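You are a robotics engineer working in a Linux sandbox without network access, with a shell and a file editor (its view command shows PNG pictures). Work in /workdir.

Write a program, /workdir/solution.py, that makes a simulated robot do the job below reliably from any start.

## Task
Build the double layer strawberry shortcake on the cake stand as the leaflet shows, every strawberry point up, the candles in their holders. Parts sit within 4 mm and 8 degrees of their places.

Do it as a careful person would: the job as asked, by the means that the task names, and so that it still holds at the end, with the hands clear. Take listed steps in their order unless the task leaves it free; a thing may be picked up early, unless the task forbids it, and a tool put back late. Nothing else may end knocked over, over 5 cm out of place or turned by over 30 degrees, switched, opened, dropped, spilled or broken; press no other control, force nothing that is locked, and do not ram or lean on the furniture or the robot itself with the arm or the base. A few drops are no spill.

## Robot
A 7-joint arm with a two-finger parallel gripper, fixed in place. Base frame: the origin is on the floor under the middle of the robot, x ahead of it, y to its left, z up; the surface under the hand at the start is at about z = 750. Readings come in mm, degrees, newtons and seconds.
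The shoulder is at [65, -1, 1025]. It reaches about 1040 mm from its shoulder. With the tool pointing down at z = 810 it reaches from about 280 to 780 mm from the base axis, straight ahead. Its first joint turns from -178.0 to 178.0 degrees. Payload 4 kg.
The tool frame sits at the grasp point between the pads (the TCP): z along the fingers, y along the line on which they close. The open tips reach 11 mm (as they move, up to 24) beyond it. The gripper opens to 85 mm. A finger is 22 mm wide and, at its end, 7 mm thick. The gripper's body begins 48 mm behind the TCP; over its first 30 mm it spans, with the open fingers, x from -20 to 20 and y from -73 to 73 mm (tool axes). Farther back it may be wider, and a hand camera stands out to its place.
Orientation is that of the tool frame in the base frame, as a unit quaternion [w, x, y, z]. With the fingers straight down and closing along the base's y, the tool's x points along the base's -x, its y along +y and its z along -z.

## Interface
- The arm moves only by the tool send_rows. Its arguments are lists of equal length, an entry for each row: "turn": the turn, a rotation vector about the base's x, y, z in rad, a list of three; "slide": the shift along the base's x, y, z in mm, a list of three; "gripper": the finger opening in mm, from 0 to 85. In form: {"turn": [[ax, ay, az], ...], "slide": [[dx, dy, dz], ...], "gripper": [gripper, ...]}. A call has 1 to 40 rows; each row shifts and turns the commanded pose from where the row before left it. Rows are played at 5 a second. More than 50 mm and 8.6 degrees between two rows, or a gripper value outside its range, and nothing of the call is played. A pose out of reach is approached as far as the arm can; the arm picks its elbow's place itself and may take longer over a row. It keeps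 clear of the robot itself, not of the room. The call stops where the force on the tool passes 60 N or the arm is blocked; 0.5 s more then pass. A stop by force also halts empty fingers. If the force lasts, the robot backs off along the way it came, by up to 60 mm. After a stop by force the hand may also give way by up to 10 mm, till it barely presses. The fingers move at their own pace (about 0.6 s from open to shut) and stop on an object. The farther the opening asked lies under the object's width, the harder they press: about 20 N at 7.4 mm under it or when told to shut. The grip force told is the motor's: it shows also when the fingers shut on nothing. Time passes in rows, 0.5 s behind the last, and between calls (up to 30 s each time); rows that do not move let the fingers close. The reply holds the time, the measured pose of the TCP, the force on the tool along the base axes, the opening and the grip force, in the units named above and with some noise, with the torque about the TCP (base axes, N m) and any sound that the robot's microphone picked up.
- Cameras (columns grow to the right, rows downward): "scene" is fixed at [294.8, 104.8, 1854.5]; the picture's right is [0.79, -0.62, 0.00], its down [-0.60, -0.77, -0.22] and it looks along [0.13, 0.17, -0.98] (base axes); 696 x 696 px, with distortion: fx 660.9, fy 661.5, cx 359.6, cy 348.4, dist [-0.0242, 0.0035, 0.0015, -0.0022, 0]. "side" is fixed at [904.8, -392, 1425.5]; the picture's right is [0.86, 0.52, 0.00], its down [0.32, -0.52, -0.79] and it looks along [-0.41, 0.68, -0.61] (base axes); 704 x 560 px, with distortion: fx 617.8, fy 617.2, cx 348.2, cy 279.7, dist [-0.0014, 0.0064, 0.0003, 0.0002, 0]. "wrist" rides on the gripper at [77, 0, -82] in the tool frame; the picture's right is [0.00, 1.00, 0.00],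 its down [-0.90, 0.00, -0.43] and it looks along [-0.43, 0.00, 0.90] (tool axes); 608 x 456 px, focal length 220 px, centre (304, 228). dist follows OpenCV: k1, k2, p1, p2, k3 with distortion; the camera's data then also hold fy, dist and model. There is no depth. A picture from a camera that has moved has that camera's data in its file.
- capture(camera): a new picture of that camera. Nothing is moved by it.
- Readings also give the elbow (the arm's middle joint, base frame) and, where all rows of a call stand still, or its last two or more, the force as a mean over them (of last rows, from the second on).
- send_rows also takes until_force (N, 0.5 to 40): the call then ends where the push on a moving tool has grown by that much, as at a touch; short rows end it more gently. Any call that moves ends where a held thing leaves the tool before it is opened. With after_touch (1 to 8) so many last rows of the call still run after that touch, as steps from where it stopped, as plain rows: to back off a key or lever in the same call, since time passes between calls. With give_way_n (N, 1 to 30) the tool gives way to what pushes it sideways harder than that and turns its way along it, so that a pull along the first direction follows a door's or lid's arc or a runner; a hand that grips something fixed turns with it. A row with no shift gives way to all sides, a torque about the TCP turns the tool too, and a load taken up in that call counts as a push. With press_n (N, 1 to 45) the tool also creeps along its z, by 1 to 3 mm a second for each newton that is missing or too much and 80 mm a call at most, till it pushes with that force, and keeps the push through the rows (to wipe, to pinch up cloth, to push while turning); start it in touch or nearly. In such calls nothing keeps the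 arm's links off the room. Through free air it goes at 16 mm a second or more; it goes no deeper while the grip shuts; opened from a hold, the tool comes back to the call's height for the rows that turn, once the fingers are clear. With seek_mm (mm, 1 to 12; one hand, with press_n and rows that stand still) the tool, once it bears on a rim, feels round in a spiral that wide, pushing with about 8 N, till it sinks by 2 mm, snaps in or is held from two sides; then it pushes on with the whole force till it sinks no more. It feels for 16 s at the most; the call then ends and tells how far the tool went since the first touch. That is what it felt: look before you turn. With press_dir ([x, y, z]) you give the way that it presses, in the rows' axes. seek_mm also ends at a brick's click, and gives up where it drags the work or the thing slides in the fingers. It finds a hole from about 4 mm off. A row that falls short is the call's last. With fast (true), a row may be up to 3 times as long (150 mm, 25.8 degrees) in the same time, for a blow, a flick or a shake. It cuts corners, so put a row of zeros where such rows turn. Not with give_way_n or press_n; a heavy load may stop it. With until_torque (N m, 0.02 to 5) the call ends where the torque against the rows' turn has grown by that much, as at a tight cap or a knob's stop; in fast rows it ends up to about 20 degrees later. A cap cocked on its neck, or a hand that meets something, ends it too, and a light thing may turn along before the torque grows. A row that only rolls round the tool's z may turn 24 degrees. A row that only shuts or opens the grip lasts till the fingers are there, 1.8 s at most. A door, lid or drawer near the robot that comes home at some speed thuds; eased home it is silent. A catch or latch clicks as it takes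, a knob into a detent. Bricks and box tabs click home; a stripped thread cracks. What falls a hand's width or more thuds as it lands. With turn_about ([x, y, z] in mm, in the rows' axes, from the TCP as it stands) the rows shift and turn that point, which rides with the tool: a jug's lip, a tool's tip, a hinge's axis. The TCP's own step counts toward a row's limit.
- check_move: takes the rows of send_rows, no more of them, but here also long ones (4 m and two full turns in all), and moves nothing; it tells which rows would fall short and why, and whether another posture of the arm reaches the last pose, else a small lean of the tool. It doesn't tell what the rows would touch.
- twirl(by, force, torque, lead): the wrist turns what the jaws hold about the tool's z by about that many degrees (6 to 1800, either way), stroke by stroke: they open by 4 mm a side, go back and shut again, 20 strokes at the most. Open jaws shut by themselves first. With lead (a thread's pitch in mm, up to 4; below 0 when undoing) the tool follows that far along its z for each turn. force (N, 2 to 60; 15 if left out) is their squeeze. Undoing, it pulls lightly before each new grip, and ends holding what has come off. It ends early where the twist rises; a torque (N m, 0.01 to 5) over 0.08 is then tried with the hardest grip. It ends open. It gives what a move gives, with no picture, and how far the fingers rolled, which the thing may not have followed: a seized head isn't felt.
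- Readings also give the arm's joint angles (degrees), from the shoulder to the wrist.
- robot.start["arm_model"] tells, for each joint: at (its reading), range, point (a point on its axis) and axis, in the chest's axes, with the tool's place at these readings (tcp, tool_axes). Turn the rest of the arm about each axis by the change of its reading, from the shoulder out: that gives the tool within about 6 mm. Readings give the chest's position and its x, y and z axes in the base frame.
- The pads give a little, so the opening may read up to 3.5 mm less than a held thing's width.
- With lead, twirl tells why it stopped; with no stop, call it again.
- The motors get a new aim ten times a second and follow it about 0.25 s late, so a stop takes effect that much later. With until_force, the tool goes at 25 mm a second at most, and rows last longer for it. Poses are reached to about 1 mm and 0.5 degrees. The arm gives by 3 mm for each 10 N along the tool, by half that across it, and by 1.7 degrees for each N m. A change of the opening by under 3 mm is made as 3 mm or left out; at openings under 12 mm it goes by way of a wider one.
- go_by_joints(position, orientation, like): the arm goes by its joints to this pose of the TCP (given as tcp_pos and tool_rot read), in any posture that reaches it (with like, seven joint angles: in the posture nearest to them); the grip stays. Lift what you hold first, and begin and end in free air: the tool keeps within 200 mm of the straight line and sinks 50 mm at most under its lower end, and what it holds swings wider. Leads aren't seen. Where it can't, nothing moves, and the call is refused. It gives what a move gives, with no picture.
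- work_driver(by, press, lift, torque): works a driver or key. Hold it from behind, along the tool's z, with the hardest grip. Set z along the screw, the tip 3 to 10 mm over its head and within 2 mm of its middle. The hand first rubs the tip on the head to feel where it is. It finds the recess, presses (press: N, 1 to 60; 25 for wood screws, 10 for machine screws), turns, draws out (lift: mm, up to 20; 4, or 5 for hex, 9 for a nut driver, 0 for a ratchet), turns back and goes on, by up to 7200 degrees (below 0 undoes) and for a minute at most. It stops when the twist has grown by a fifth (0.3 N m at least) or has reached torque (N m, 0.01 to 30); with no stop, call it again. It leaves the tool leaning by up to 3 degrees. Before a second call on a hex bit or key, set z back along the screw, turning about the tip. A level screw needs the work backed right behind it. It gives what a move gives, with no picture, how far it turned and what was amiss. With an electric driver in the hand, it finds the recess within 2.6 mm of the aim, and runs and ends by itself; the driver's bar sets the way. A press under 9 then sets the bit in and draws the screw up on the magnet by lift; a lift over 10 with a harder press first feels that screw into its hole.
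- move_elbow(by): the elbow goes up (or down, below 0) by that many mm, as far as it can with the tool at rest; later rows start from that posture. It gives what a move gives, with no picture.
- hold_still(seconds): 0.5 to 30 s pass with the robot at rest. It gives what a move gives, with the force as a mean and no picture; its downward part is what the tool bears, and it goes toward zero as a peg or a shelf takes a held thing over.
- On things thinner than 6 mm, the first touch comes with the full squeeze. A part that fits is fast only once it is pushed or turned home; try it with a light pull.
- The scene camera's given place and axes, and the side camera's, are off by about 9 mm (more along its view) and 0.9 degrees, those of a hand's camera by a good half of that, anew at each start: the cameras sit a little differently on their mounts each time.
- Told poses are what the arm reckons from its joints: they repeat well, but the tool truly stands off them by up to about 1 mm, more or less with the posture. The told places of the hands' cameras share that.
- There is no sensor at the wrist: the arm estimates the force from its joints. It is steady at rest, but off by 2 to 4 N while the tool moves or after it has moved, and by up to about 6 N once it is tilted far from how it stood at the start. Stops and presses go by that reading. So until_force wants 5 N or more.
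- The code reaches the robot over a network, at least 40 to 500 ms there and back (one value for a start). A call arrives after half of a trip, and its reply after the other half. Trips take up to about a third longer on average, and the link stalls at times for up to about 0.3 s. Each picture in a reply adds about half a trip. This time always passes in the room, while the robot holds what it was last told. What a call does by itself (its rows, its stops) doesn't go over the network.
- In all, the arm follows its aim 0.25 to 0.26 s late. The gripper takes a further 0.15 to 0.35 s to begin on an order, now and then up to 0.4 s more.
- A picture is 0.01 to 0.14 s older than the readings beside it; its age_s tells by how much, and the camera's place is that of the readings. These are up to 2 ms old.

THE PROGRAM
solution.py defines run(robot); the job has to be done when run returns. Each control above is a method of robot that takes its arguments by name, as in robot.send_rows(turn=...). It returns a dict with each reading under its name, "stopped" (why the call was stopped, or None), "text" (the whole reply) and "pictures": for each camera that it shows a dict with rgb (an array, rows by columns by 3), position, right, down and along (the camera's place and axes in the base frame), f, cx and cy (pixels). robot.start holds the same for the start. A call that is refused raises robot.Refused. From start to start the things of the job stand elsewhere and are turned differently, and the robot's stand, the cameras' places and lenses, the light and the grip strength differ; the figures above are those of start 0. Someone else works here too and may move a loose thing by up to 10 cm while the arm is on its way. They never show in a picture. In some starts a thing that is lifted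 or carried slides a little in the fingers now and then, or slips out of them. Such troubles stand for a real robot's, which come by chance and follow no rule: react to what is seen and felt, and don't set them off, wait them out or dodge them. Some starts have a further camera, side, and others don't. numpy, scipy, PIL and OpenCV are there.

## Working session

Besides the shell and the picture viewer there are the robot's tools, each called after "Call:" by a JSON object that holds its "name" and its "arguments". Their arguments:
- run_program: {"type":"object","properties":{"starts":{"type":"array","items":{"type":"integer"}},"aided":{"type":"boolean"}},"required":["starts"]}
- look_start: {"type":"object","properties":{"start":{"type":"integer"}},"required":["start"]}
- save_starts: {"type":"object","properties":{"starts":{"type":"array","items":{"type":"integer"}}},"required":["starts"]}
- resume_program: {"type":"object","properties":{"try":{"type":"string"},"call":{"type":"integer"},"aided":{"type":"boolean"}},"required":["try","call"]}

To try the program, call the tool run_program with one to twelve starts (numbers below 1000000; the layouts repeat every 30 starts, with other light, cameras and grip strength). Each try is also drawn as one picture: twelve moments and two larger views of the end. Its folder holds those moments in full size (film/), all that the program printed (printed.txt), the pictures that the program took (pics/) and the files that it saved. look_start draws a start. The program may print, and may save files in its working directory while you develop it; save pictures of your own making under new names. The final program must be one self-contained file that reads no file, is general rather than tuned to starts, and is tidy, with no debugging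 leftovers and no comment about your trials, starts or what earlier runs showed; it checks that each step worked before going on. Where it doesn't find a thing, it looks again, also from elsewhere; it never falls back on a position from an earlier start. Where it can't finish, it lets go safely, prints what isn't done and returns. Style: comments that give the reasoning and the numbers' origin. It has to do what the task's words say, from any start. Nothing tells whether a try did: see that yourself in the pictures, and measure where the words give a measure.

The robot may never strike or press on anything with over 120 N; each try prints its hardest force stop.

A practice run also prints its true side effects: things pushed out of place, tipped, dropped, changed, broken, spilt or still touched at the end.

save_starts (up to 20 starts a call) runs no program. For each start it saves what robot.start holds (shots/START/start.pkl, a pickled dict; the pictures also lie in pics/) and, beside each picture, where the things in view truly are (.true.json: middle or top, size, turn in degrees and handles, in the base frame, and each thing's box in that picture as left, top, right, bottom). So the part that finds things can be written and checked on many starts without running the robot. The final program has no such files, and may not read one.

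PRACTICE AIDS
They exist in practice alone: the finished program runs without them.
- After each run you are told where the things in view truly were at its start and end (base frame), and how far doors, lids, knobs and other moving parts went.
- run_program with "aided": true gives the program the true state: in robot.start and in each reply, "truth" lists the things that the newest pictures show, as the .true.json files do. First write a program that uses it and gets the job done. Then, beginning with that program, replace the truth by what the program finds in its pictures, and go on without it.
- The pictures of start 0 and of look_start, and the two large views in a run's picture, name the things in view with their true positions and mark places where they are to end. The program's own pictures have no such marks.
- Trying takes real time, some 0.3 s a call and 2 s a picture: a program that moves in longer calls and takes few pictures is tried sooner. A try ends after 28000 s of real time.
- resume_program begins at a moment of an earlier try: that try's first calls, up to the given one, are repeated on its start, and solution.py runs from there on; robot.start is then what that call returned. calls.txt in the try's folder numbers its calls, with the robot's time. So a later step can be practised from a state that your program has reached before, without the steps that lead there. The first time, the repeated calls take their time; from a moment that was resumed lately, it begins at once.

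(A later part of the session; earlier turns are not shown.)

Call:
{"name": "run_program", "arguments": {"starts": [1,4,5,11,13,3,8,18], "aided": true}}

```text
start 1: the program ran to its end; ended at 229 s after 111 calls; force stops 0; side effects: none; picture: runs/056_start1/film.png
truly, at the start (base frame, mm): cake stand middle [544.0, 365.0, 777.0], turned -45.0 degrees; bottom sponge layer middle [361.0, 585.0, 825.0], turned -35.0 degrees; top sponge layer middle [763.0, 181.0, 816.0], turned -35.0 degrees; hulled strawberry middle [295.0, 349.0, 777.0], turned -45.0 degrees; hulled strawberry middle [316.0, 421.0, 777.0], turned 2.0 degrees; hulled strawberry middle [241.0, 397.0, 777.0], turned 49.0 degrees; hulled strawberry middle [265.0, 472.0, 777.0], turned 96.0 degrees; hulled strawberry middle [194.0, 452.0, 777.0], turned 143.0 degrees; hulled strawberry middle [210.0, 519.0, 777.0], turned -170.0 degrees; hulled strawberry middle [145.0, 505.0, 777.0], turned -123.0 degrees; hulled strawberry middle [526.0, 114.0, 777.0], turned -76.0 degrees; hulled strawberry middle [596.0, 133.0, 777.0], turned -29.0 degrees; hulled strawberry middle [581.0, 67.0, 777.0], turned 18.0 degrees; hulled strawberry middle [646.0, 81.0, 777.0], turned 65.0 degrees; hulled strawberry middle [630.0, 14.0, 777.0], turned 112.0 degrees; hulled strawberry middle [701.0, 34.0, 777.0], turned 159.0 degrees
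truly, at the end (base frame, mm): cake stand middle [544.0, 365.0, 777.0], turned -45.0 degrees; bottom sponge layer middle [361.0, 585.0, 825.0], turned -35.0 degrees; top sponge layer middle [744.0, 178.0, 816.0], turned -62.0 degrees; hulled strawberry middle [295.0, 349.0, 777.0], turned -45.0 degrees; hulled strawberry middle [316.0, 421.0, 777.0], turned 2.0 degrees; hulled strawberry middle [241.0, 397.0, 777.0], turned 49.0 degrees; hulled strawberry middle [265.0, 472.0, 777.0], turned 96.0 degrees; hulled strawberry middle [194.0, 452.0, 777.0], turned 143.0 degrees; hulled strawberry middle [210.0, 519.0, 777.0], turned -170.0 degrees; hulled strawberry middle [145.0, 505.0, 777.0], turned -123.0 degrees; hulled strawberry middle [526.0, 114.0, 777.0], turned -76.0 degrees; hulled strawberry middle [596.0, 133.0, 777.0], turned -29.0 degrees; hulled strawberry middle [581.0, 67.0, 777.0], turned 18.0 degrees; hulled strawberry middle [646.0, 81.0, 777.0], turned 65.0 degrees; hulled strawberry middle [630.0, 14.0, 777.0], turned 112.0 degrees; hulled strawberry middle [701.0, 34.0, 777.0], turned 159.0 degrees

start 4: the program ran to its end; ended at 300 s after 152 calls; force stops 0; side effects: none; picture: runs/056_start4/film.png
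truly, at the start (base frame, mm): cake stand middle [547.0, 365.0, 777.0], turned -45.0 degrees; bottom sponge layer middle [363.0, 584.0, 825.0], turned -35.0 degrees; top sponge layer middle [767.0, 181.0, 816.0], turned -35.0 degrees; hulled strawberry middle [298.0, 349.0, 777.0], turned -45.0 degrees; hulled strawberry middle [319.0, 421.0, 777.0], turned 2.0 degrees; hulled strawberry middle [244.0, 397.0, 777.0], turned 49.0 degrees; hulled strawberry middle [268.0, 471.0, 777.0], turned 96.0 degrees; hulled strawberry middle [197.0, 451.0, 777.0], turned 143.0 degrees; hulled strawberry middle [212.0, 518.0, 777.0], turned -170.0 degrees; hulled strawberry middle [148.0, 504.0, 777.0], turned -123.0 degrees; hulled strawberry middle [530.0, 114.0, 777.0], turned -76.0 degrees; hulled strawberry middle [600.0, 133.0, 777.0], turned -29.0 degrees; hulled strawberry middle [585.0, 67.0, 777.0], turned 18.0 degrees; hulled strawberry middle [650.0, 81.0, 777.0], turned 65.0 degrees; hulled strawberry middle [633.0, 14.0, 777.0], turned 112.0 degrees; hulled strawberry middle [705.0, 34.0, 777.0], turned 159.0 degrees
truly, at the end (base frame, mm): cake stand middle [547.0, 365.0, 777.0], turned -45.0 degrees; bottom sponge layer middle [363.0, 584.0, 825.0], turned -35.0 degrees; top sponge layer middle [749.0, 163.0, 816.0], turned -10.0 degrees; hulled strawberry middle [298.0, 349.0, 777.0], turned -45.0 degrees; hulled strawberry middle [319.0, 421.0, 777.0], turned 2.0 degrees; hulled strawberry middle [244.0, 397.0, 777.0], turned 49.0 degrees; hulled strawberry middle [268.0, 471.0, 777.0], turned 96.0 degrees; hulled strawberry middle [196.0, 451.0, 777.0], turned 143.0 degrees; hulled strawberry middle [212.0, 518.0, 777.0], turned -170.0 degrees; hulled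 strawberry middle [148.0, 504.0, 777.0], turned -123.0 degrees; hulled strawberry middle [530.0, 114.0, 777.0], turned -76.0 degrees; hulled strawberry middle [600.0, 133.0, 777.0], turned -29.0 degrees; hulled strawberry middle [585.0, 67.0, 777.0], turned 18.0 degrees; hulled strawberry middle [650.0, 81.0, 777.0], turned 65.0 degrees; hulled strawberry middle [633.0, 14.0, 777.0], turned 112.0 degrees; hulled strawberry middle [705.0, 34.0, 777.0], turned 159.0 degrees

start 5: the program ran to its end; ended at 277 s after 149 calls; force stops 0; side effects: none; picture: runs/056_start5/film.png
truly, at the start (base frame, mm): cake stand middle [539.0, 379.0, 777.0], turned -45.0 degrees; bottom sponge layer middle [355.0, 598.0, 825.0], turned -35.0 degrees; top sponge layer middle [758.0, 195.0, 816.0], turned -35.0 degrees; hulled strawberry middle [289.0, 363.0, 777.0], turned -45.0 degrees; hulled strawberry middle [311.0, 435.0, 777.0], turned 2.0 degrees; hulled strawberry middle [236.0, 411.0, 777.0], turned 49.0 degrees; hulled strawberry middle [259.0, 485.0, 777.0], turned 96.0 degrees; hulled strawberry middle [188.0, 465.0, 777.0], turned 143.0 degrees; hulled strawberry middle [204.0, 532.0, 777.0], turned -170.0 degrees; hulled strawberry middle [139.0, 518.0, 777.0], turned -123.0 degrees; hulled strawberry middle [521.0, 128.0, 777.0], turned -76.0 degrees; hulled strawberry middle [591.0, 147.0, 777.0], turned -29.0 degrees; hulled strawberry middle [576.0, 81.0, 777.0], turned 18.0 degrees; hulled strawberry middle [641.0, 95.0, 777.0], turned 65.0 degrees; hulled strawberry middle [625.0, 28.0, 777.0], turned 112.0 degrees; hulled strawberry middle [696.0, 48.0, 777.0], turned 159.0 degrees
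truly, at the end (base frame, mm): cake stand middle [539.0, 379.0, 777.0], turned -45.0 degrees; bottom sponge layer middle [355.0, 598.0, 825.0], turned -35.0 degrees; top sponge layer middle [727.0, 207.0, 816.0], turned -71.0 degrees; hulled strawberry middle [289.0, 363.0, 777.0], turned -45.0 degrees; hulled strawberry middle [311.0, 435.0, 777.0], turned 2.0 degrees; hulled strawberry middle [236.0, 411.0, 777.0], turned 49.0 degrees; hulled strawberry middle [259.0, 485.0, 777.0], turned 96.0 degrees; hulled strawberry middle [188.0, 465.0, 777.0], turned 143.0 degrees; hulled strawberry middle [204.0, 532.0, 777.0], turned -170.0 degrees; hulled strawberry middle [139.0, 518.0, 777.0], turned -123.0 degrees; hulled strawberry middle [521.0, 128.0, 777.0], turned -76.0 degrees; hulled strawberry middle [591.0, 147.0, 777.0], turned -29.0 degrees; hulled strawberry middle [576.0, 81.0, 777.0], turned 18.0 degrees; hulled strawberry middle [641.0, 95.0, 777.0], turned 65.0 degrees; hulled strawberry middle [625.0, 28.0, 777.0], turned 112.0 degrees; hulled strawberry middle [696.0, 48.0, 777.0], turned 159.0 degrees

start 11: the program ran to its end; ended at 354 s after 168 calls; force stops 0; side effects: cake upper broken; picture: runs/056_start11/film.png
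truly, at the start (base frame, mm): cake stand middle [547.0, 365.0, 777.0], turned -45.0 degrees; bottom sponge layer middle [363.0, 584.0, 825.0], turned -35.0 degrees; top sponge layer middle [767.0, 181.0, 816.0], turned -35.0 degrees; hulled strawberry middle [298.0, 349.0, 777.0], turned -45.0 degrees; hulled strawberry middle [319.0, 421.0, 777.0], turned 2.0 degrees; hulled strawberry middle [244.0, 397.0, 777.0], turned 49.0 degrees; hulled strawberry middle [268.0, 471.0, 777.0], turned 96.0 degrees; hulled strawberry middle [197.0, 451.0, 777.0], turned 143.0 degrees; hulled strawberry middle [212.0, 518.0, 777.0], turned -170.0 degrees; hulled strawberry middle [148.0, 504.0, 777.0], turned -123.0 degrees; hulled strawberry middle [530.0, 114.0, 777.0], turned -76.0 degrees; hulled strawberry middle [600.0, 133.0, 777.0], turned -29.0 degrees; hulled strawberry middle [585.0, 67.0, 777.0], turned 18.0 degrees; hulled strawberry middle [650.0, 81.0, 777.0], turned 65.0 degrees; hulled strawberry middle [633.0, 14.0, 777.0], turned 112.0 degrees; hulled strawberry middle [705.0, 34.0, 777.0], turned 159.0 degrees
truly, at the end (base frame, mm): cake stand middle [547.0, 365.0, 777.0], turned -45.0 degrees; bottom sponge layer middle [363.0, 584.0, 825.0], turned -35.0 degrees; top sponge layer middle [762.0, 171.0, 816.0], turned -37.0 degrees; hulled strawberry middle [298.0, 349.0, 777.0], turned -45.0 degrees; hulled strawberry middle [319.0, 421.0, 777.0], turned 2.0 degrees; hulled strawberry middle [244.0, 397.0, 777.0], turned 49.0 degrees; hulled strawberry middle [268.0, 471.0, 777.0], turned 96.0 degrees; hulled strawberry middle [197.0, 451.0, 777.0], turned 143.0 degrees; hulled strawberry middle [213.0, 518.0, 777.0], turned -170.0 degrees; hulled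 strawberry middle [148.0, 504.0, 777.0], turned -123.0 degrees; hulled strawberry middle [530.0, 114.0, 777.0], turned -76.0 degrees; hulled strawberry middle [600.0, 133.0, 777.0], turned -29.0 degrees; hulled strawberry middle [585.0, 67.0, 777.0], turned 18.0 degrees; hulled strawberry middle [650.0, 81.0, 777.0], turned 65.0 degrees; hulled strawberry middle [633.0, 14.0, 777.0], turned 112.0 degrees; hulled strawberry middle [705.0, 34.0, 777.0], turned 159.0 degrees

start 13: the program ran to its end; ended at 340 s after 168 calls; force stops 0; side effects: none; picture: runs/056_start13/film.png
truly, at the start (base frame, mm): cake stand middle [547.0, 365.0, 777.0], turned -45.0 degrees; bottom sponge layer middle [363.0, 584.0, 825.0], turned -35.0 degrees; top sponge layer middle [767.0, 181.0, 816.0], turned -35.0 degrees; hulled strawberry middle [298.0, 349.0, 777.0], turned -45.0 degrees; hulled strawberry middle [319.0, 421.0, 777.0], turned 2.0 degrees; hulled strawberry middle [244.0, 397.0, 777.0], turned 49.0 degrees; hulled strawberry middle [268.0, 471.0, 777.0], turned 96.0 degrees; hulled strawberry middle [196.0, 451.0, 777.0], turned 143.0 degrees; hulled strawberry middle [212.0, 518.0, 777.0], turned -170.0 degrees; hulled strawberry middle [148.0, 504.0, 777.0], turned -123.0 degrees; hulled strawberry middle [530.0, 114.0, 777.0], turned -76.0 degrees; hulled strawberry middle [600.0, 133.0, 777.0], turned -29.0 degrees; hulled strawberry middle [585.0, 67.0, 777.0], turned 18.0 degrees; hulled strawberry middle [650.0, 81.0, 777.0], turned 65.0 degrees; hulled strawberry middle [633.0, 14.0, 777.0], turned 112.0 degrees; hulled strawberry middle [705.0, 34.0, 777.0], turned 159.0 degrees
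truly, at the end (base frame, mm): cake stand middle [547.0, 365.0, 777.0], turned -45.0 degrees; bottom sponge layer middle [363.0, 584.0, 825.0], turned -35.0 degrees; top sponge layer middle [758.0, 168.0, 816.0], turned -38.0 degrees; hulled strawberry middle [298.0, 349.0, 777.0], turned -45.0 degrees; hulled strawberry middle [319.0, 421.0, 777.0], turned 2.0 degrees; hulled strawberry middle [244.0, 397.0, 777.0], turned 49.0 degrees; hulled strawberry middle [268.0, 471.0, 777.0], turned 96.0 degrees; hulled strawberry middle [197.0, 451.0, 777.0], turned 143.0 degrees; hulled strawberry middle [212.0, 518.0, 777.0], turned -170.0 degrees; hulled strawberry middle [148.0, 504.0, 777.0], turned -123.0 degrees; hulled strawberry middle [530.0, 114.0, 777.0], turned -76.0 degrees; hulled strawberry middle [600.0, 133.0, 777.0], turned -29.0 degrees; hulled strawberry middle [585.0, 67.0, 777.0], turned 18.0 degrees; hulled strawberry middle [650.0, 81.0, 777.0], turned 65.0 degrees; hulled strawberry middle [633.0, 14.0, 777.0], turned 112.0 degrees; hulled strawberry middle [705.0, 34.0, 777.0], turned 159.0 degrees

start 3: the program ran to its end; ended at 292 s after 159 calls; force stops 0; side effects: none; picture: runs/056_start3/film.png
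truly, at the start (base frame, mm): cake stand middle [547.0, 365.0, 777.0], turned -45.0 degrees; bottom sponge layer middle [363.0, 584.0, 825.0], turned -35.0 degrees; top sponge layer middle [767.0, 181.0, 816.0], turned -35.0 degrees; hulled strawberry middle [298.0, 349.0, 777.0], turned -45.0 degrees; hulled strawberry middle [319.0, 421.0, 777.0], turned 2.0 degrees; hulled strawberry middle [244.0, 397.0, 777.0], turned 49.0 degrees; hulled strawberry middle [268.0, 471.0, 777.0], turned 96.0 degrees; hulled strawberry middle [196.0, 451.0, 777.0], turned 143.0 degrees; hulled strawberry middle [212.0, 518.0, 777.0], turned -170.0 degrees; hulled strawberry middle [148.0, 504.0, 777.0], turned -123.0 degrees; hulled strawberry middle [530.0, 114.0, 777.0], turned -76.0 degrees; hulled strawberry middle [600.0, 133.0, 777.0], turned -29.0 degrees; hulled strawberry middle [585.0, 67.0, 777.0], turned 18.0 degrees; hulled strawberry middle [650.0, 81.0, 777.0], turned 65.0 degrees; hulled strawberry middle [633.0, 14.0, 777.0], turned 112.0 degrees; hulled strawberry middle [705.0, 34.0, 777.0], turned 159.0 degrees
truly, at the end (base frame, mm): cake stand middle [547.0, 365.0, 777.0], turned -45.0 degrees; bottom sponge layer middle [363.0, 584.0, 825.0], turned -35.0 degrees; top sponge layer middle [759.0, 173.0, 816.0], turned -35.0 degrees; hulled strawberry middle [298.0, 349.0, 777.0], turned -45.0 degrees; hulled strawberry middle [319.0, 421.0, 777.0], turned 2.0 degrees; hulled strawberry middle [244.0, 397.0, 777.0], turned 49.0 degrees; hulled strawberry middle [267.0, 471.0, 777.0], turned 96.0 degrees; hulled strawberry middle [196.0, 451.0, 777.0], turned 143.0 degrees; hulled strawberry middle [212.0, 518.0, 777.0], turned -170.0 degrees; hulled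 strawberry middle [148.0, 504.0, 777.0], turned -123.0 degrees; hulled strawberry middle [530.0, 114.0, 777.0], turned -76.0 degrees; hulled strawberry middle [600.0, 133.0, 777.0], turned -29.0 degrees; hulled strawberry middle [585.0, 67.0, 777.0], turned 18.0 degrees; hulled strawberry middle [650.0, 81.0, 777.0], turned 65.0 degrees; hulled strawberry middle [633.0, 14.0, 777.0], turned 112.0 degrees; hulled strawberry middle [705.0, 34.0, 777.0], turned 159.0 degrees

start 8: the program ran to its end; ended at 238 s after 119 calls; force stops 0; side effects: none; picture: runs/056_start8/film.png
truly, at the start (base frame, mm): cake stand middle [535.0, 376.0, 777.0], turned -45.0 degrees; bottom sponge layer middle [351.0, 595.0, 825.0], turned -35.0 degrees; top sponge layer middle [755.0, 192.0, 816.0], turned -35.0 degrees; hulled strawberry middle [286.0, 359.0, 777.0], turned -45.0 degrees; hulled strawberry middle [307.0, 431.0, 777.0], turned 2.0 degrees; hulled strawberry middle [232.0, 407.0, 777.0], turned 49.0 degrees; hulled strawberry middle [255.0, 482.0, 777.0], turned 96.0 degrees; hulled strawberry middle [184.0, 461.0, 777.0], turned 143.0 degrees; hulled strawberry middle [200.0, 528.0, 777.0], turned -170.0 degrees; hulled strawberry middle [135.0, 514.0, 777.0], turned -123.0 degrees; hulled strawberry middle [518.0, 125.0, 777.0], turned -76.0 degrees; hulled strawberry middle [588.0, 144.0, 777.0], turned -29.0 degrees; hulled strawberry middle [573.0, 78.0, 777.0], turned 18.0 degrees; hulled strawberry middle [638.0, 92.0, 777.0], turned 65.0 degrees; hulled strawberry middle [622.0, 25.0, 777.0], turned 112.0 degrees; hulled strawberry middle [693.0, 46.0, 777.0], turned 159.0 degrees
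truly, at the end (base frame, mm): cake stand middle [535.0, 376.0, 777.0], turned -45.0 degrees; bottom sponge layer middle [351.0, 595.0, 825.0], turned -35.0 degrees; top sponge layer middle [711.0, 162.0, 816.0], turned 7.0 degrees; hulled strawberry middle [286.0, 359.0, 777.0], turned -45.0 degrees; hulled strawberry middle [307.0, 431.0, 777.0], turned 2.0 degrees; hulled strawberry middle [232.0, 407.0, 777.0], turned 49.0 degrees; hulled strawberry middle [255.0, 482.0, 777.0], turned 96.0 degrees; hulled strawberry middle [184.0, 461.0, 777.0], turned 143.0 degrees; hulled strawberry middle [200.0, 528.0, 777.0], turned -170.0 degrees; hulled strawberry middle [135.0, 514.0, 777.0], turned -123.0 degrees; hulled strawberry middle [518.0, 125.0, 777.0], turned -76.0 degrees; hulled strawberry middle [588.0, 144.0, 777.0], turned -29.0 degrees; hulled strawberry middle [573.0, 78.0, 777.0], turned 18.0 degrees; hulled strawberry middle [632.0, 86.0, 777.0], turned 60.0 degrees; hulled strawberry middle [622.0, 25.0, 777.0], turned 112.0 degrees; hulled strawberry middle [693.0, 46.0, 777.0], turned 159.0 degrees

start 18: the program ran to its end; ended at 335 s after 166 calls; force stops 0; side effects: none; picture: runs/056_start18/film.png
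truly, at the start (base frame, mm): cake stand middle [547.0, 365.0, 777.0], turned -45.0 degrees; bottom sponge layer middle [363.0, 584.0, 825.0], turned -35.0 degrees; top sponge layer middle [767.0, 181.0, 816.0], turned -35.0 degrees; hulled strawberry middle [298.0, 349.0, 777.0], turned -45.0 degrees; hulled strawberry middle [319.0, 421.0, 777.0], turned 2.0 degrees; hulled strawberry middle [244.0, 397.0, 777.0], turned 49.0 degrees; hulled strawberry middle [268.0, 471.0, 777.0], turned 96.0 degrees; hulled strawberry middle [197.0, 451.0, 777.0], turned 143.0 degrees; hulled strawberry middle [212.0, 518.0, 777.0], turned -170.0 degrees; hulled strawberry middle [148.0, 504.0, 777.0], turned -123.0 degrees; hulled strawberry middle [530.0, 114.0, 777.0], turned -76.0 degrees; hulled strawberry middle [600.0, 133.0, 777.0], turned -29.0 degrees; hulled strawberry middle [585.0, 67.0, 777.0], turned 18.0 degrees; hulled strawberry middle [650.0, 81.0, 777.0], turned 65.0 degrees; hulled strawberry middle [633.0, 14.0, 777.0], turned 112.0 degrees; hulled strawberry middle [705.0, 34.0, 777.0], turned 159.0 degrees
truly, at the end (base frame, mm): cake stand middle [547.0, 365.0, 777.0], turned -45.0 degrees; bottom sponge layer middle [363.0, 584.0, 825.0], turned -35.0 degrees; top sponge layer middle [759.0, 173.0, 816.0], turned -38.0 degrees; hulled strawberry middle [298.0, 349.0, 777.0], turned -45.0 degrees; hulled strawberry middle [319.0, 421.0, 777.0], turned 2.0 degrees; hulled strawberry middle [244.0, 397.0, 777.0], turned 49.0 degrees; hulled strawberry middle [268.0, 471.0, 777.0], turned 96.0 degrees; hulled strawberry middle [197.0, 451.0, 777.0], turned 143.0 degrees; hulled strawberry middle [213.0, 518.0, 777.0], turned -170.0 degrees; hulled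 strawberry middle [148.0, 504.0, 777.0], turned -123.0 degrees; hulled strawberry middle [530.0, 114.0, 777.0], turned -76.0 degrees; hulled strawberry middle [600.0, 133.0, 777.0], turned -29.0 degrees; hulled strawberry middle [585.0, 67.0, 777.0], turned 18.0 degrees; hulled strawberry middle [650.0, 81.0, 777.0], turned 65.0 degrees; hulled strawberry middle [633.0, 14.0, 777.0], turned 112.0 degrees; hulled strawberry middle [705.0, 34.0, 777.0], turned 159.0 degrees
```

```bash
cd /workdir && for s in 1 4 5 8; do echo == $s; grep -E "HANG|TOUCH|mount|Error|Trouble|STOP" runs/056_start$s/log.txt | cut -c1-150; done
```

```text
== 1
  STOP feel_height stopped in row 29: the force on the tool changed by as much  [548.4, 372.4, 809.7] 0.0 28.2
  mount [ 4.5  0.6  2.4 -0.3 -0.5  0.1] board 761.2 strength 28.0 14 [[447.8839281315964, 199.4503035113765, 770.2], [412.8801610420552, 234.846338593
  STOP exp2 stopped in row 18: the force on the tool changed by as much  [544.1, 365.0, 809.8] 0.0 27.9
TOUCH2 761.3 [2.3, -0.1, 1.3]
TOUCH2 761.3 [2.2, -0.2, 1.0]
HANG 0 28.5 pinched t0.0 w12.7/5.7 slide [-0.4 -1.5 -6.6] turn [-0.3  2.9  0.6] share 0.23
HANG 0 28.5 rolled t7.2 w12.7/5.7 slide [ -4.7  -2.1 -18.1] turn [ 1.9  7.9 -0.1] share 0.23
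HANG 0 28.5 moved t8.8 w12.7/5.9 slide [-11.5   0.1 -29.3] turn [-0.1 11.1  0.9] share 0.25
  STOP exp2 stopped in row 5: the held thing left the tool; the commande [715.8, 147.8, 923.8] 11.3 0.0
HANG dropped 11.799999999999997
HANG 1 24 pinched t0.0 w13.2/5.7 slide [-0.  -0.4 -4.3] turn [-2.7  2.5  0.9] share 0.22
  STOP exp2 stopped in row 32: the held thing left the tool; the command [706.6, 156.8, 899.8] 11.3 0.1
HANG dropped 8.5
HANG 2 28.5 pinched t0.0 w13.2/5.4 slide [-0.2 -1.1 -3.2] turn [0.9 1.8 0.2] share 0.22
HANG 2 28.5 rolled t7.2 w13.2/4.9 slide [-4.6 -0.8 -9.9] turn [ 2.4  3.1 -0.1] share 0.23
  STOP exp2 stopped in row 4: the held thing left the tool; the commande [709.7, 150.1, 915.7] 11.5 0.0
HANG dropped 10.300000000000011
HANG 3 24 pinched t0.0 w13.2/4.9 slide [-1.   0.7 -3.1] turn [-1.3  1.7  1.6] share 0.24
HANG 3 24 rolled t7.4 w13.2/4.6 slide [ -5.8   1.7 -12.1] turn [-1.   4.3  1.8] share 0.22
  STOP exp2 stopped in row 3: the held thing left the tool; the commande [701.9, 155.5, 910.2] 11.5 0.0
HANG dropped 9.599999999999994
== 4
  STOP feel_height stopped in row 29: the force on the tool changed by as much  [548.3, 372.7, 809.6] 0.0 27.8
  mount [ 4.7 -4.3 -5.1 -0.8 -0.1  0. ] board 761.1 strength 28.2 14 [[453.6192877696827, 199.23367456601048, 770.1], [417.91836103934025, 233.8930200
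  STOP exp2 stopped in row 21: the force on the tool changed by as much  [548.9, 365.0, 809.5] 0.0 27.9
TOUCH2 761.0 [0.4, 0.4, 1.7]
TOUCH2 761.0 [0.4, 0.6, 1.2]
HANG 0 28.5 pinched t0.0 w13.0/6.5 slide [-1.4 -0.6 -4.8] turn [-1.6  2.6  1.8] share 0.24
HANG 0 28.5 rolled t7.6 w13.0/5.9 slide [-2.5  0.6 -5.3] turn [-4.   3.5  3. ] share 0.28
HANG 0 28.5 moved t9.6 w13.0/5.5 slide [-3.1  0.4 -4.9] turn [-4.5  3.2  2.9] share 0.27
HANG 0 28.5 moved t11.7 w13.0/6.1 slide [-3.9  0.7 -9. ] turn [-9.1  5.4  3.5] share 0.28
HANG 0 28.5 moved t13.8 w13.0/6.2 slide [ -4.2  -0.5 -10.7] turn [-10.2   6.8   2.8] share 0.26
HANG 0 28.5 moved t16.0 w13.0/6.4 slide [ -4.6  -1.4 -12.9] turn [-8.1  8.   1.6] share 0.27
HANG 0 28.5 moved t18.1 w13.0/5.5 slide [ -4.8  -1.4 -13.7] turn [-8.2  8.5  1.9] share 0.26
HANG 0 28.5 moved t20.3 w13.0/6.1 slide [ -5.1  -1.5 -13.8] turn [-8.3  8.8  1.6] share 0.28
HANG 0 28.5 moved t22.4 w13.0/6.2 slide [ -5.3  -1.6 -14.5] turn [-7.7  8.4  1.2] share 0.27
HANG 0 28.5 down t31.7 w13.3/6.8 slide [ -8.8  -0.2 -16.6] turn [-7.1  9.1  1.9] share 0.30
HANG 1 24 pinched t0.0 w13.0/5.6 slide [-0.9 -1.2 -4.7] turn [-1.2  1.2 -0.4] share 0.26
HANG 1 24 rolled t7.5 w13.0/6.1 slide [ -2.3  -2.3 -12.3] turn [-0.1  2.7 -1.4] share 0.26
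HANG 1 24 moved t9.4 w13.0/5.3 slide [ -3.3  -2.7 -15.6] turn [-1.8  3.4 -0.2] share 0.24
HANG 1 24 moved t11.6 w13.0/5.3 slide [ -4.8  -1.8 -17.4] turn [-4.6  3.3  1.2] share 0.25
HANG 1 24 moved t13.7 w13.0/5.2 slide [ -5.9  -2.3 -18.8] turn [-4.9  4.   1.9] share 0.24
HANG 1 24 moved t15.9 w13.0/4.8 slide [ -6.9  -2.1 -19.3] turn [-4.3  4.6  1.9] share 0.25
HANG 1 24 moved t18.0 w13.0/5.6 slide [ -6.9  -1.8 -20.4] turn [-5.8  4.8  2.3] share 0.26
HANG 1 24 moved t20.1 w13.0/5.2 slide [ -9.6   0.1 -24.2] turn [-9.8  6.1  4.1] share 0.26
HANG 1 24 moved t22.3 w13.0/5.9 slide [-12.2  -0.1 -29.9] turn [-9.1  7.4  4.9] share 0.29
  STOP exp2 stopped in row 22: the held thing left the tool; the command [766.5, 181.1, 869.1] 11.2 0.0
HANG dropped 30.700000000000017
HANG 2 28.5 pinched t0.0 w13.0/6.0 slide [-1.7 -1.6 -2.8] turn [-0.8  2.4 -1.3] share 0.26
HANG 2 28.5 rolled t7.6 w13.0/6.5 slide [-1.5 -2.5 -4.6] turn [ 0.7  4.8 -3.4] share 0.26
HANG 2 28.5 moved t9.5 w13.0/6.5 slide [-1.4 -2.3 -5.3] turn [ 1.   7.2 -3. ] share 0.26
HANG 2 28.5 moved t11.7 w13.0/6.2 slide [-1.6 -1.8 -5.8] turn [-0.3  7.5 -2.7] share 0.28
HANG 2 28.5 moved t13.9 w13.0/6.3 slide [-1.9 -1.9 -4.9] turn [ 1.1  7.  -2.9] share 0.27
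HANG 2 28.5 moved t16.0 w13.0/6.0 slide [-2.1 -2.  -6.2] turn [ 1.8  7.7 -3.1] share 0.25
HANG 2 28.5 moved t18.2 w13.0/6.8 slide [-1.7 -2.5 -4.1] turn [ 2.7  6.5 -3.6] share 0.26
HANG 2 28.5 moved t20.3 w13.0/6.3 slide [-2.4 -2.4 -5.9] turn [ 1.2  6.7 -3.3] share 0.26
HANG 2 28.5 moved t22.4 w13.0/6.0 slide [-2.  -1.8 -5.2] turn [ 1.   7.1 -2.9] share 0.27
HANG 2 28.5 down t31.7 w13.0/6.6 slide [ 0.9 -2.3 -3.8] turn [-0.4  7.4 -3.6] share 0.28
HANG 3 24 pinched t0.0 w13.3/5.5 slide [ 0.8 -1.1 -5. ] turn [-0.2  3.8  0.7] share 0.23
HANG 3 24 rolled t7.5 w13.0/4.8 slide [ -1.3  -2.2 -11.1] turn [-2.1  5.3  1. ] share 0.23
HANG 3 24 moved t9.5 w13.0/5.5 slide [ -2.4  -2.2 -10.6] turn [-4.8  3.1  1.7] share 0.28
HANG 3 24 moved t11.7 w13.0/5.7 slide [ -3.4  -1.9 -10.8] turn [-4.7  1.   1.6] share 0.25
HANG 3 24 moved t13.8 w13.0/4.5 slide [ -4.3  -0.9 -15.1] turn [-6.7  3.   3.3] share 0.22
  STOP exp2 stopped in row 3: the held thing left the tool; the commande [716.2, 135.8, 906.7] 11.2 0.2
HANG dropped 16.5
== 5
  STOP feel_height stopped in row 30: the force on the tool changed by as much  [540.5, 380.8, 809.4] 0.0 13.5
  mount [ 2.4  2.9 -0.   0.1 -0.2 -0.2] board 760.9 strength 18.6 14 [[443.2949853857161, 212.4747622196069, 769.9], [408.3084815091031, 248.006656467
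  STOP exp2 stopped in row 18: the force on the tool changed by as much  [538.2, 377.7, 809.4] 0.0 16.0
TOUCH2 760.9 [-0.4, -1.0, 0.4]
TOUCH2 760.9 [-0.4, -0.9, 0.0]
HANG 0 28.5 pinched t0.0 w12.9/5.7 slide [-1.  -1.3 -5.3] turn [-1.6  3.3 -0.2] share 0.26
HANG 0 28.5 rolled t7.4 w12.9/5.9 slide [ -3.9  -1.6 -13.4] turn [-5.7  7.9  0.9] share 0.27
HANG 0 28.5 moved t9.1 w12.9/5.4 slide [ -4.9  -1.  -14.3] turn [-7.5  7.3  1.2] share 0.27
HANG 0 28.5 moved t11.2 w12.9/5.3 slide [ -6.1  -0.6 -14.6] turn [-8.3  7.3  1.5] share 0.27
HANG 0 28.5 moved t13.2 w12.9/5.2 slide [ -5.7  -0.9 -15.6] turn [-8.   9.3  1.7] share 0.25
HANG 0 28.5 moved t15.2 w12.9/5.4 slide [ -6.7  -0.9 -17. ] turn [-8.1  9.6  1.5] share 0.28
HANG 0 28.5 moved t17.3 w12.9/5.4 slide [ -7.3  -1.9 -16.8] turn [-7.5  9.7  1.6] share 0.26
HANG 0 28.5 moved t19.3 w12.9/5.4 slide [ -8.8  -1.2 -17.9] turn [-8.2 10.7  1.7] share 0.25
HANG 0 28.5 moved t21.3 w12.9/5.5 slide [-10.1  -0.  -16.4] turn [-9.9 10.1  2.7] share 0.26
  STOP exp2 stopped in row 29: the held thing left the tool; the command [771.8, 213.5, 859.2] 11.7 3.5
HANG 0 28.5 down t32.9 w11.7/2.1 slide [ -8.8  -0.5 -17.3] turn [-7.9 10.2  1.9] share 0.25
HANG 1 24 pinched t0.0 w13.2/5.5 slide [-0.7 -0.5 -4. ] turn [-0.6  3.7 -0.1] share 0.28
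HANG 1 24 rolled t7.4 w12.9/5.4 slide [-2.9  1.2 -8.2] turn [-1.   6.3  1.5] share 0.28
HANG 1 24 moved t9.3 w12.9/5.8 slide [ -6.5   0.7 -11.7] turn [-1.2  7.5  2.2] share 0.28
HANG 1 24 moved t11.3 w13.2/5.3 slide [-10.2   1.4 -16.1] turn [-1.   9.1  2.3] share 0.26
  STOP exp2 stopped in row 3: the held thing left the tool; the commande [716.4, 142.8, 908.0] 10.5 0.1
HANG dropped 14.0
HANG 2 28.5 pinched t0.0 w13.2/5.5 slide [-1.1  1.  -6. ] turn [-0.5  4.5  1.2] share 0.27
HANG 2 28.5 rolled t7.4 w12.9/5.3 slide [-3.2  0.6 -8. ] turn [-0.9  4.9  2. ] share 0.26
HANG 2 28.5 moved t9.2 w12.9/5.0 slide [ -4.3   1.3 -10.9] turn [-2.9  5.6  2.5] share 0.28
HANG 2 28.5 moved t11.2 w13.2/5.5 slide [ -8.    0.8 -19.5] turn [-5.7  9.8  2.4] share 0.27
HANG 2 28.5 moved t13.2 w13.2/5.9 slide [ -9.3  -0.1 -24.1] turn [-5.4 12.5  1.5] share 0.28
HANG 2 28.5 moved t15.2 w12.9/5.5 slide [-11.8   0.3 -27.3] turn [-5.1 13.6  0.7] share 0.29
HANG 2 28.5 moved t17.1 w12.9/5.0 slide [-14.6   0.1 -30.4] turn [-4.3 15.6  0.5] share 0.27
  STOP exp2 stopped in row 5: the held thing left the tool; the commande [690.5, 172.1, 910.6] 10.5 0.0
HANG dropped 20.399999999999977
HANG 3 24 pinched t0.0 w13.2/6.8 slide [-0.1  0.6 -2.6] turn [-1.   3.4  0.8] share 0.27
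HANG 3 24 rolled t7.4 w12.9/6.4 slide [-1.5  1.5 -8. ] turn [-2.   7.5  2.1] share 0.26
HANG 3 24 moved t9.3 w12.9/5.9 slide [-1.6  0.9 -6.7] turn [-2.   6.8  2.6] share 0.25
HANG 3 24 moved t11.3 w12.9/6.1 slide [-2.6  0.6 -9.2] turn [-2.6  8.5  3. ] share 0.25
HANG 3 24 moved t13.2 w12.9/5.9 slide [-3.9  1.3 -9.3] turn [-2.2  7.8  3. ] share 0.27
HANG 3 24 moved t15.3 w12.9/5.9 slide [ -6.1   0.6 -12.2] turn [-2.9  8.1  2.4] share 0.25
HANG 3 24 moved t17.4 w12.9/6.0 slide [ -6.5   1.1 -12.9] turn [-4.1  7.6  2.8] share 0.26
HANG 3 24 moved t19.4 w12.9/5.8 slide [ -7.8   0.8 -14.3] turn [-5.   6.9  2.6] share 0.25
HANG 3 24 moved t21.4 w12.9/5.6 slide [ -8.6  -0.7 -19.7] turn [-7.8 10.4  2.1] share 0.26
  STOP exp2 stopped in row 1: the held thing left the tool; the commande [678.4, 184.3, 880.7] 9.9 0.1
HANG dropped 25.80000000000001
== 8
  STOP feel_height stopped in row 28: the force on the tool changed by as much  [540.8, 381.1, 809.4] 0.0 32.2
  mount [ 2.5  2.8  3.   0.1 -0.3  0. ] board 760.9 strength 32.0 14 [[440.6355013977791, 209.50517954154233, 769.9], [405.1225769210139, 244.62741869
  STOP exp2 stopped in row 18: the force on the tool changed by as much  [535.4, 375.3, 809.4] 0.0 31.7
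TOUCH2 760.9 [-0.9, 0.8, -0.2]
TOUCH2 760.9 [-0.5, 1.1, -0.8]
HANG 0 28.5 pinched t0.0 w12.7/6.3 slide [-0.9 -1.8 -4.3] turn [0.7 2.9 0.1] share 0.25
HANG 0 28.5 rolled t7.2 w12.7/6.3 slide [-0.3 -3.1 -4.3] turn [ 0.9  4.2 -0.4] share 0.26
HANG 0 28.5 moved t8.9 w12.7/5.7 slide [-2.4 -1.8 -9.8] turn [-3.8  7.6  0.7] share 0.27
HANG 0 28.5 moved t10.7 w12.7/5.8 slide [ -3.2  -1.  -11.9] turn [-8.1  8.   2. ] share 0.25
HANG 0 28.5 moved t12.5 w12.7/6.3 slide [ -3.   -0.8 -11.8] turn [-9.1  8.3  2.2] share 0.26
HANG 0 28.5 moved t14.4 w12.7/5.7 slide [ -3.8  -0.8 -11.2] turn [-9.3  8.   2.2] share 0.28
HANG 0 28.5 moved t16.2 w12.7/6.1 slide [ -4.   -0.4 -10.7] turn [-10.4   7.4   2.2] share 0.27
HANG 0 28.5 moved t18.0 w12.7/6.0 slide [ -4.   -0.3 -11. ] turn [-9.7  7.8  2.2] share 0.25
HANG 0 28.5 moved t19.8 w12.7/6.2 slide [ -3.5  -0.6 -11.8] turn [-10.1   9.2   2. ] share 0.27
HANG 0 28.5 down t28.7 w12.7/6.7 slide [ -6.3  -0.3 -12.9] turn [-9.1  7.7  2.2] share 0.27
HANG 1 24 pinched t0.0 w13.2/6.7 slide [-0.5 -1.1 -3.1] turn [-1.   2.7 -0.6] share 0.27
  STOP exp2 stopped in row 32: the held thing left the tool; the command [721.5, 143.6, 900.9] 11.6 0.1
HANG dropped 8.5
HANG 2 28.5 pinched t0.0 w13.2/5.9 slide [-0.9 -0.  -9.2] turn [-1.   5.8  1.1] share 0.28
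  STOP exp2 stopped in row 21: the held thing left the tool; the command [712.2, 186.8, 898.0] 11.6 0.2
HANG dropped 6.5
HANG 3 24 pinched t0.0 w13.2/5.2 slide [-0.8  0.2 -8.5] turn [-2.6  4.9  0.7] share 0.29
  STOP exp2 stopped in row 29: the held thing left the tool; the command [677.4, 189.8, 886.3] 12.7 4.7
  STOP exp2 stopped in row 3: the held thing left the tool; the commande [677.4, 190.7, 887.3] 12.7 4.3
HANG 3 24 rolled t10.6 w12.7/3.2 slide [ -6.6  -0.8 -17.3] turn [-3.3  7.8  0.6] share 0.27
HANG dropped 12.300000000000011
```

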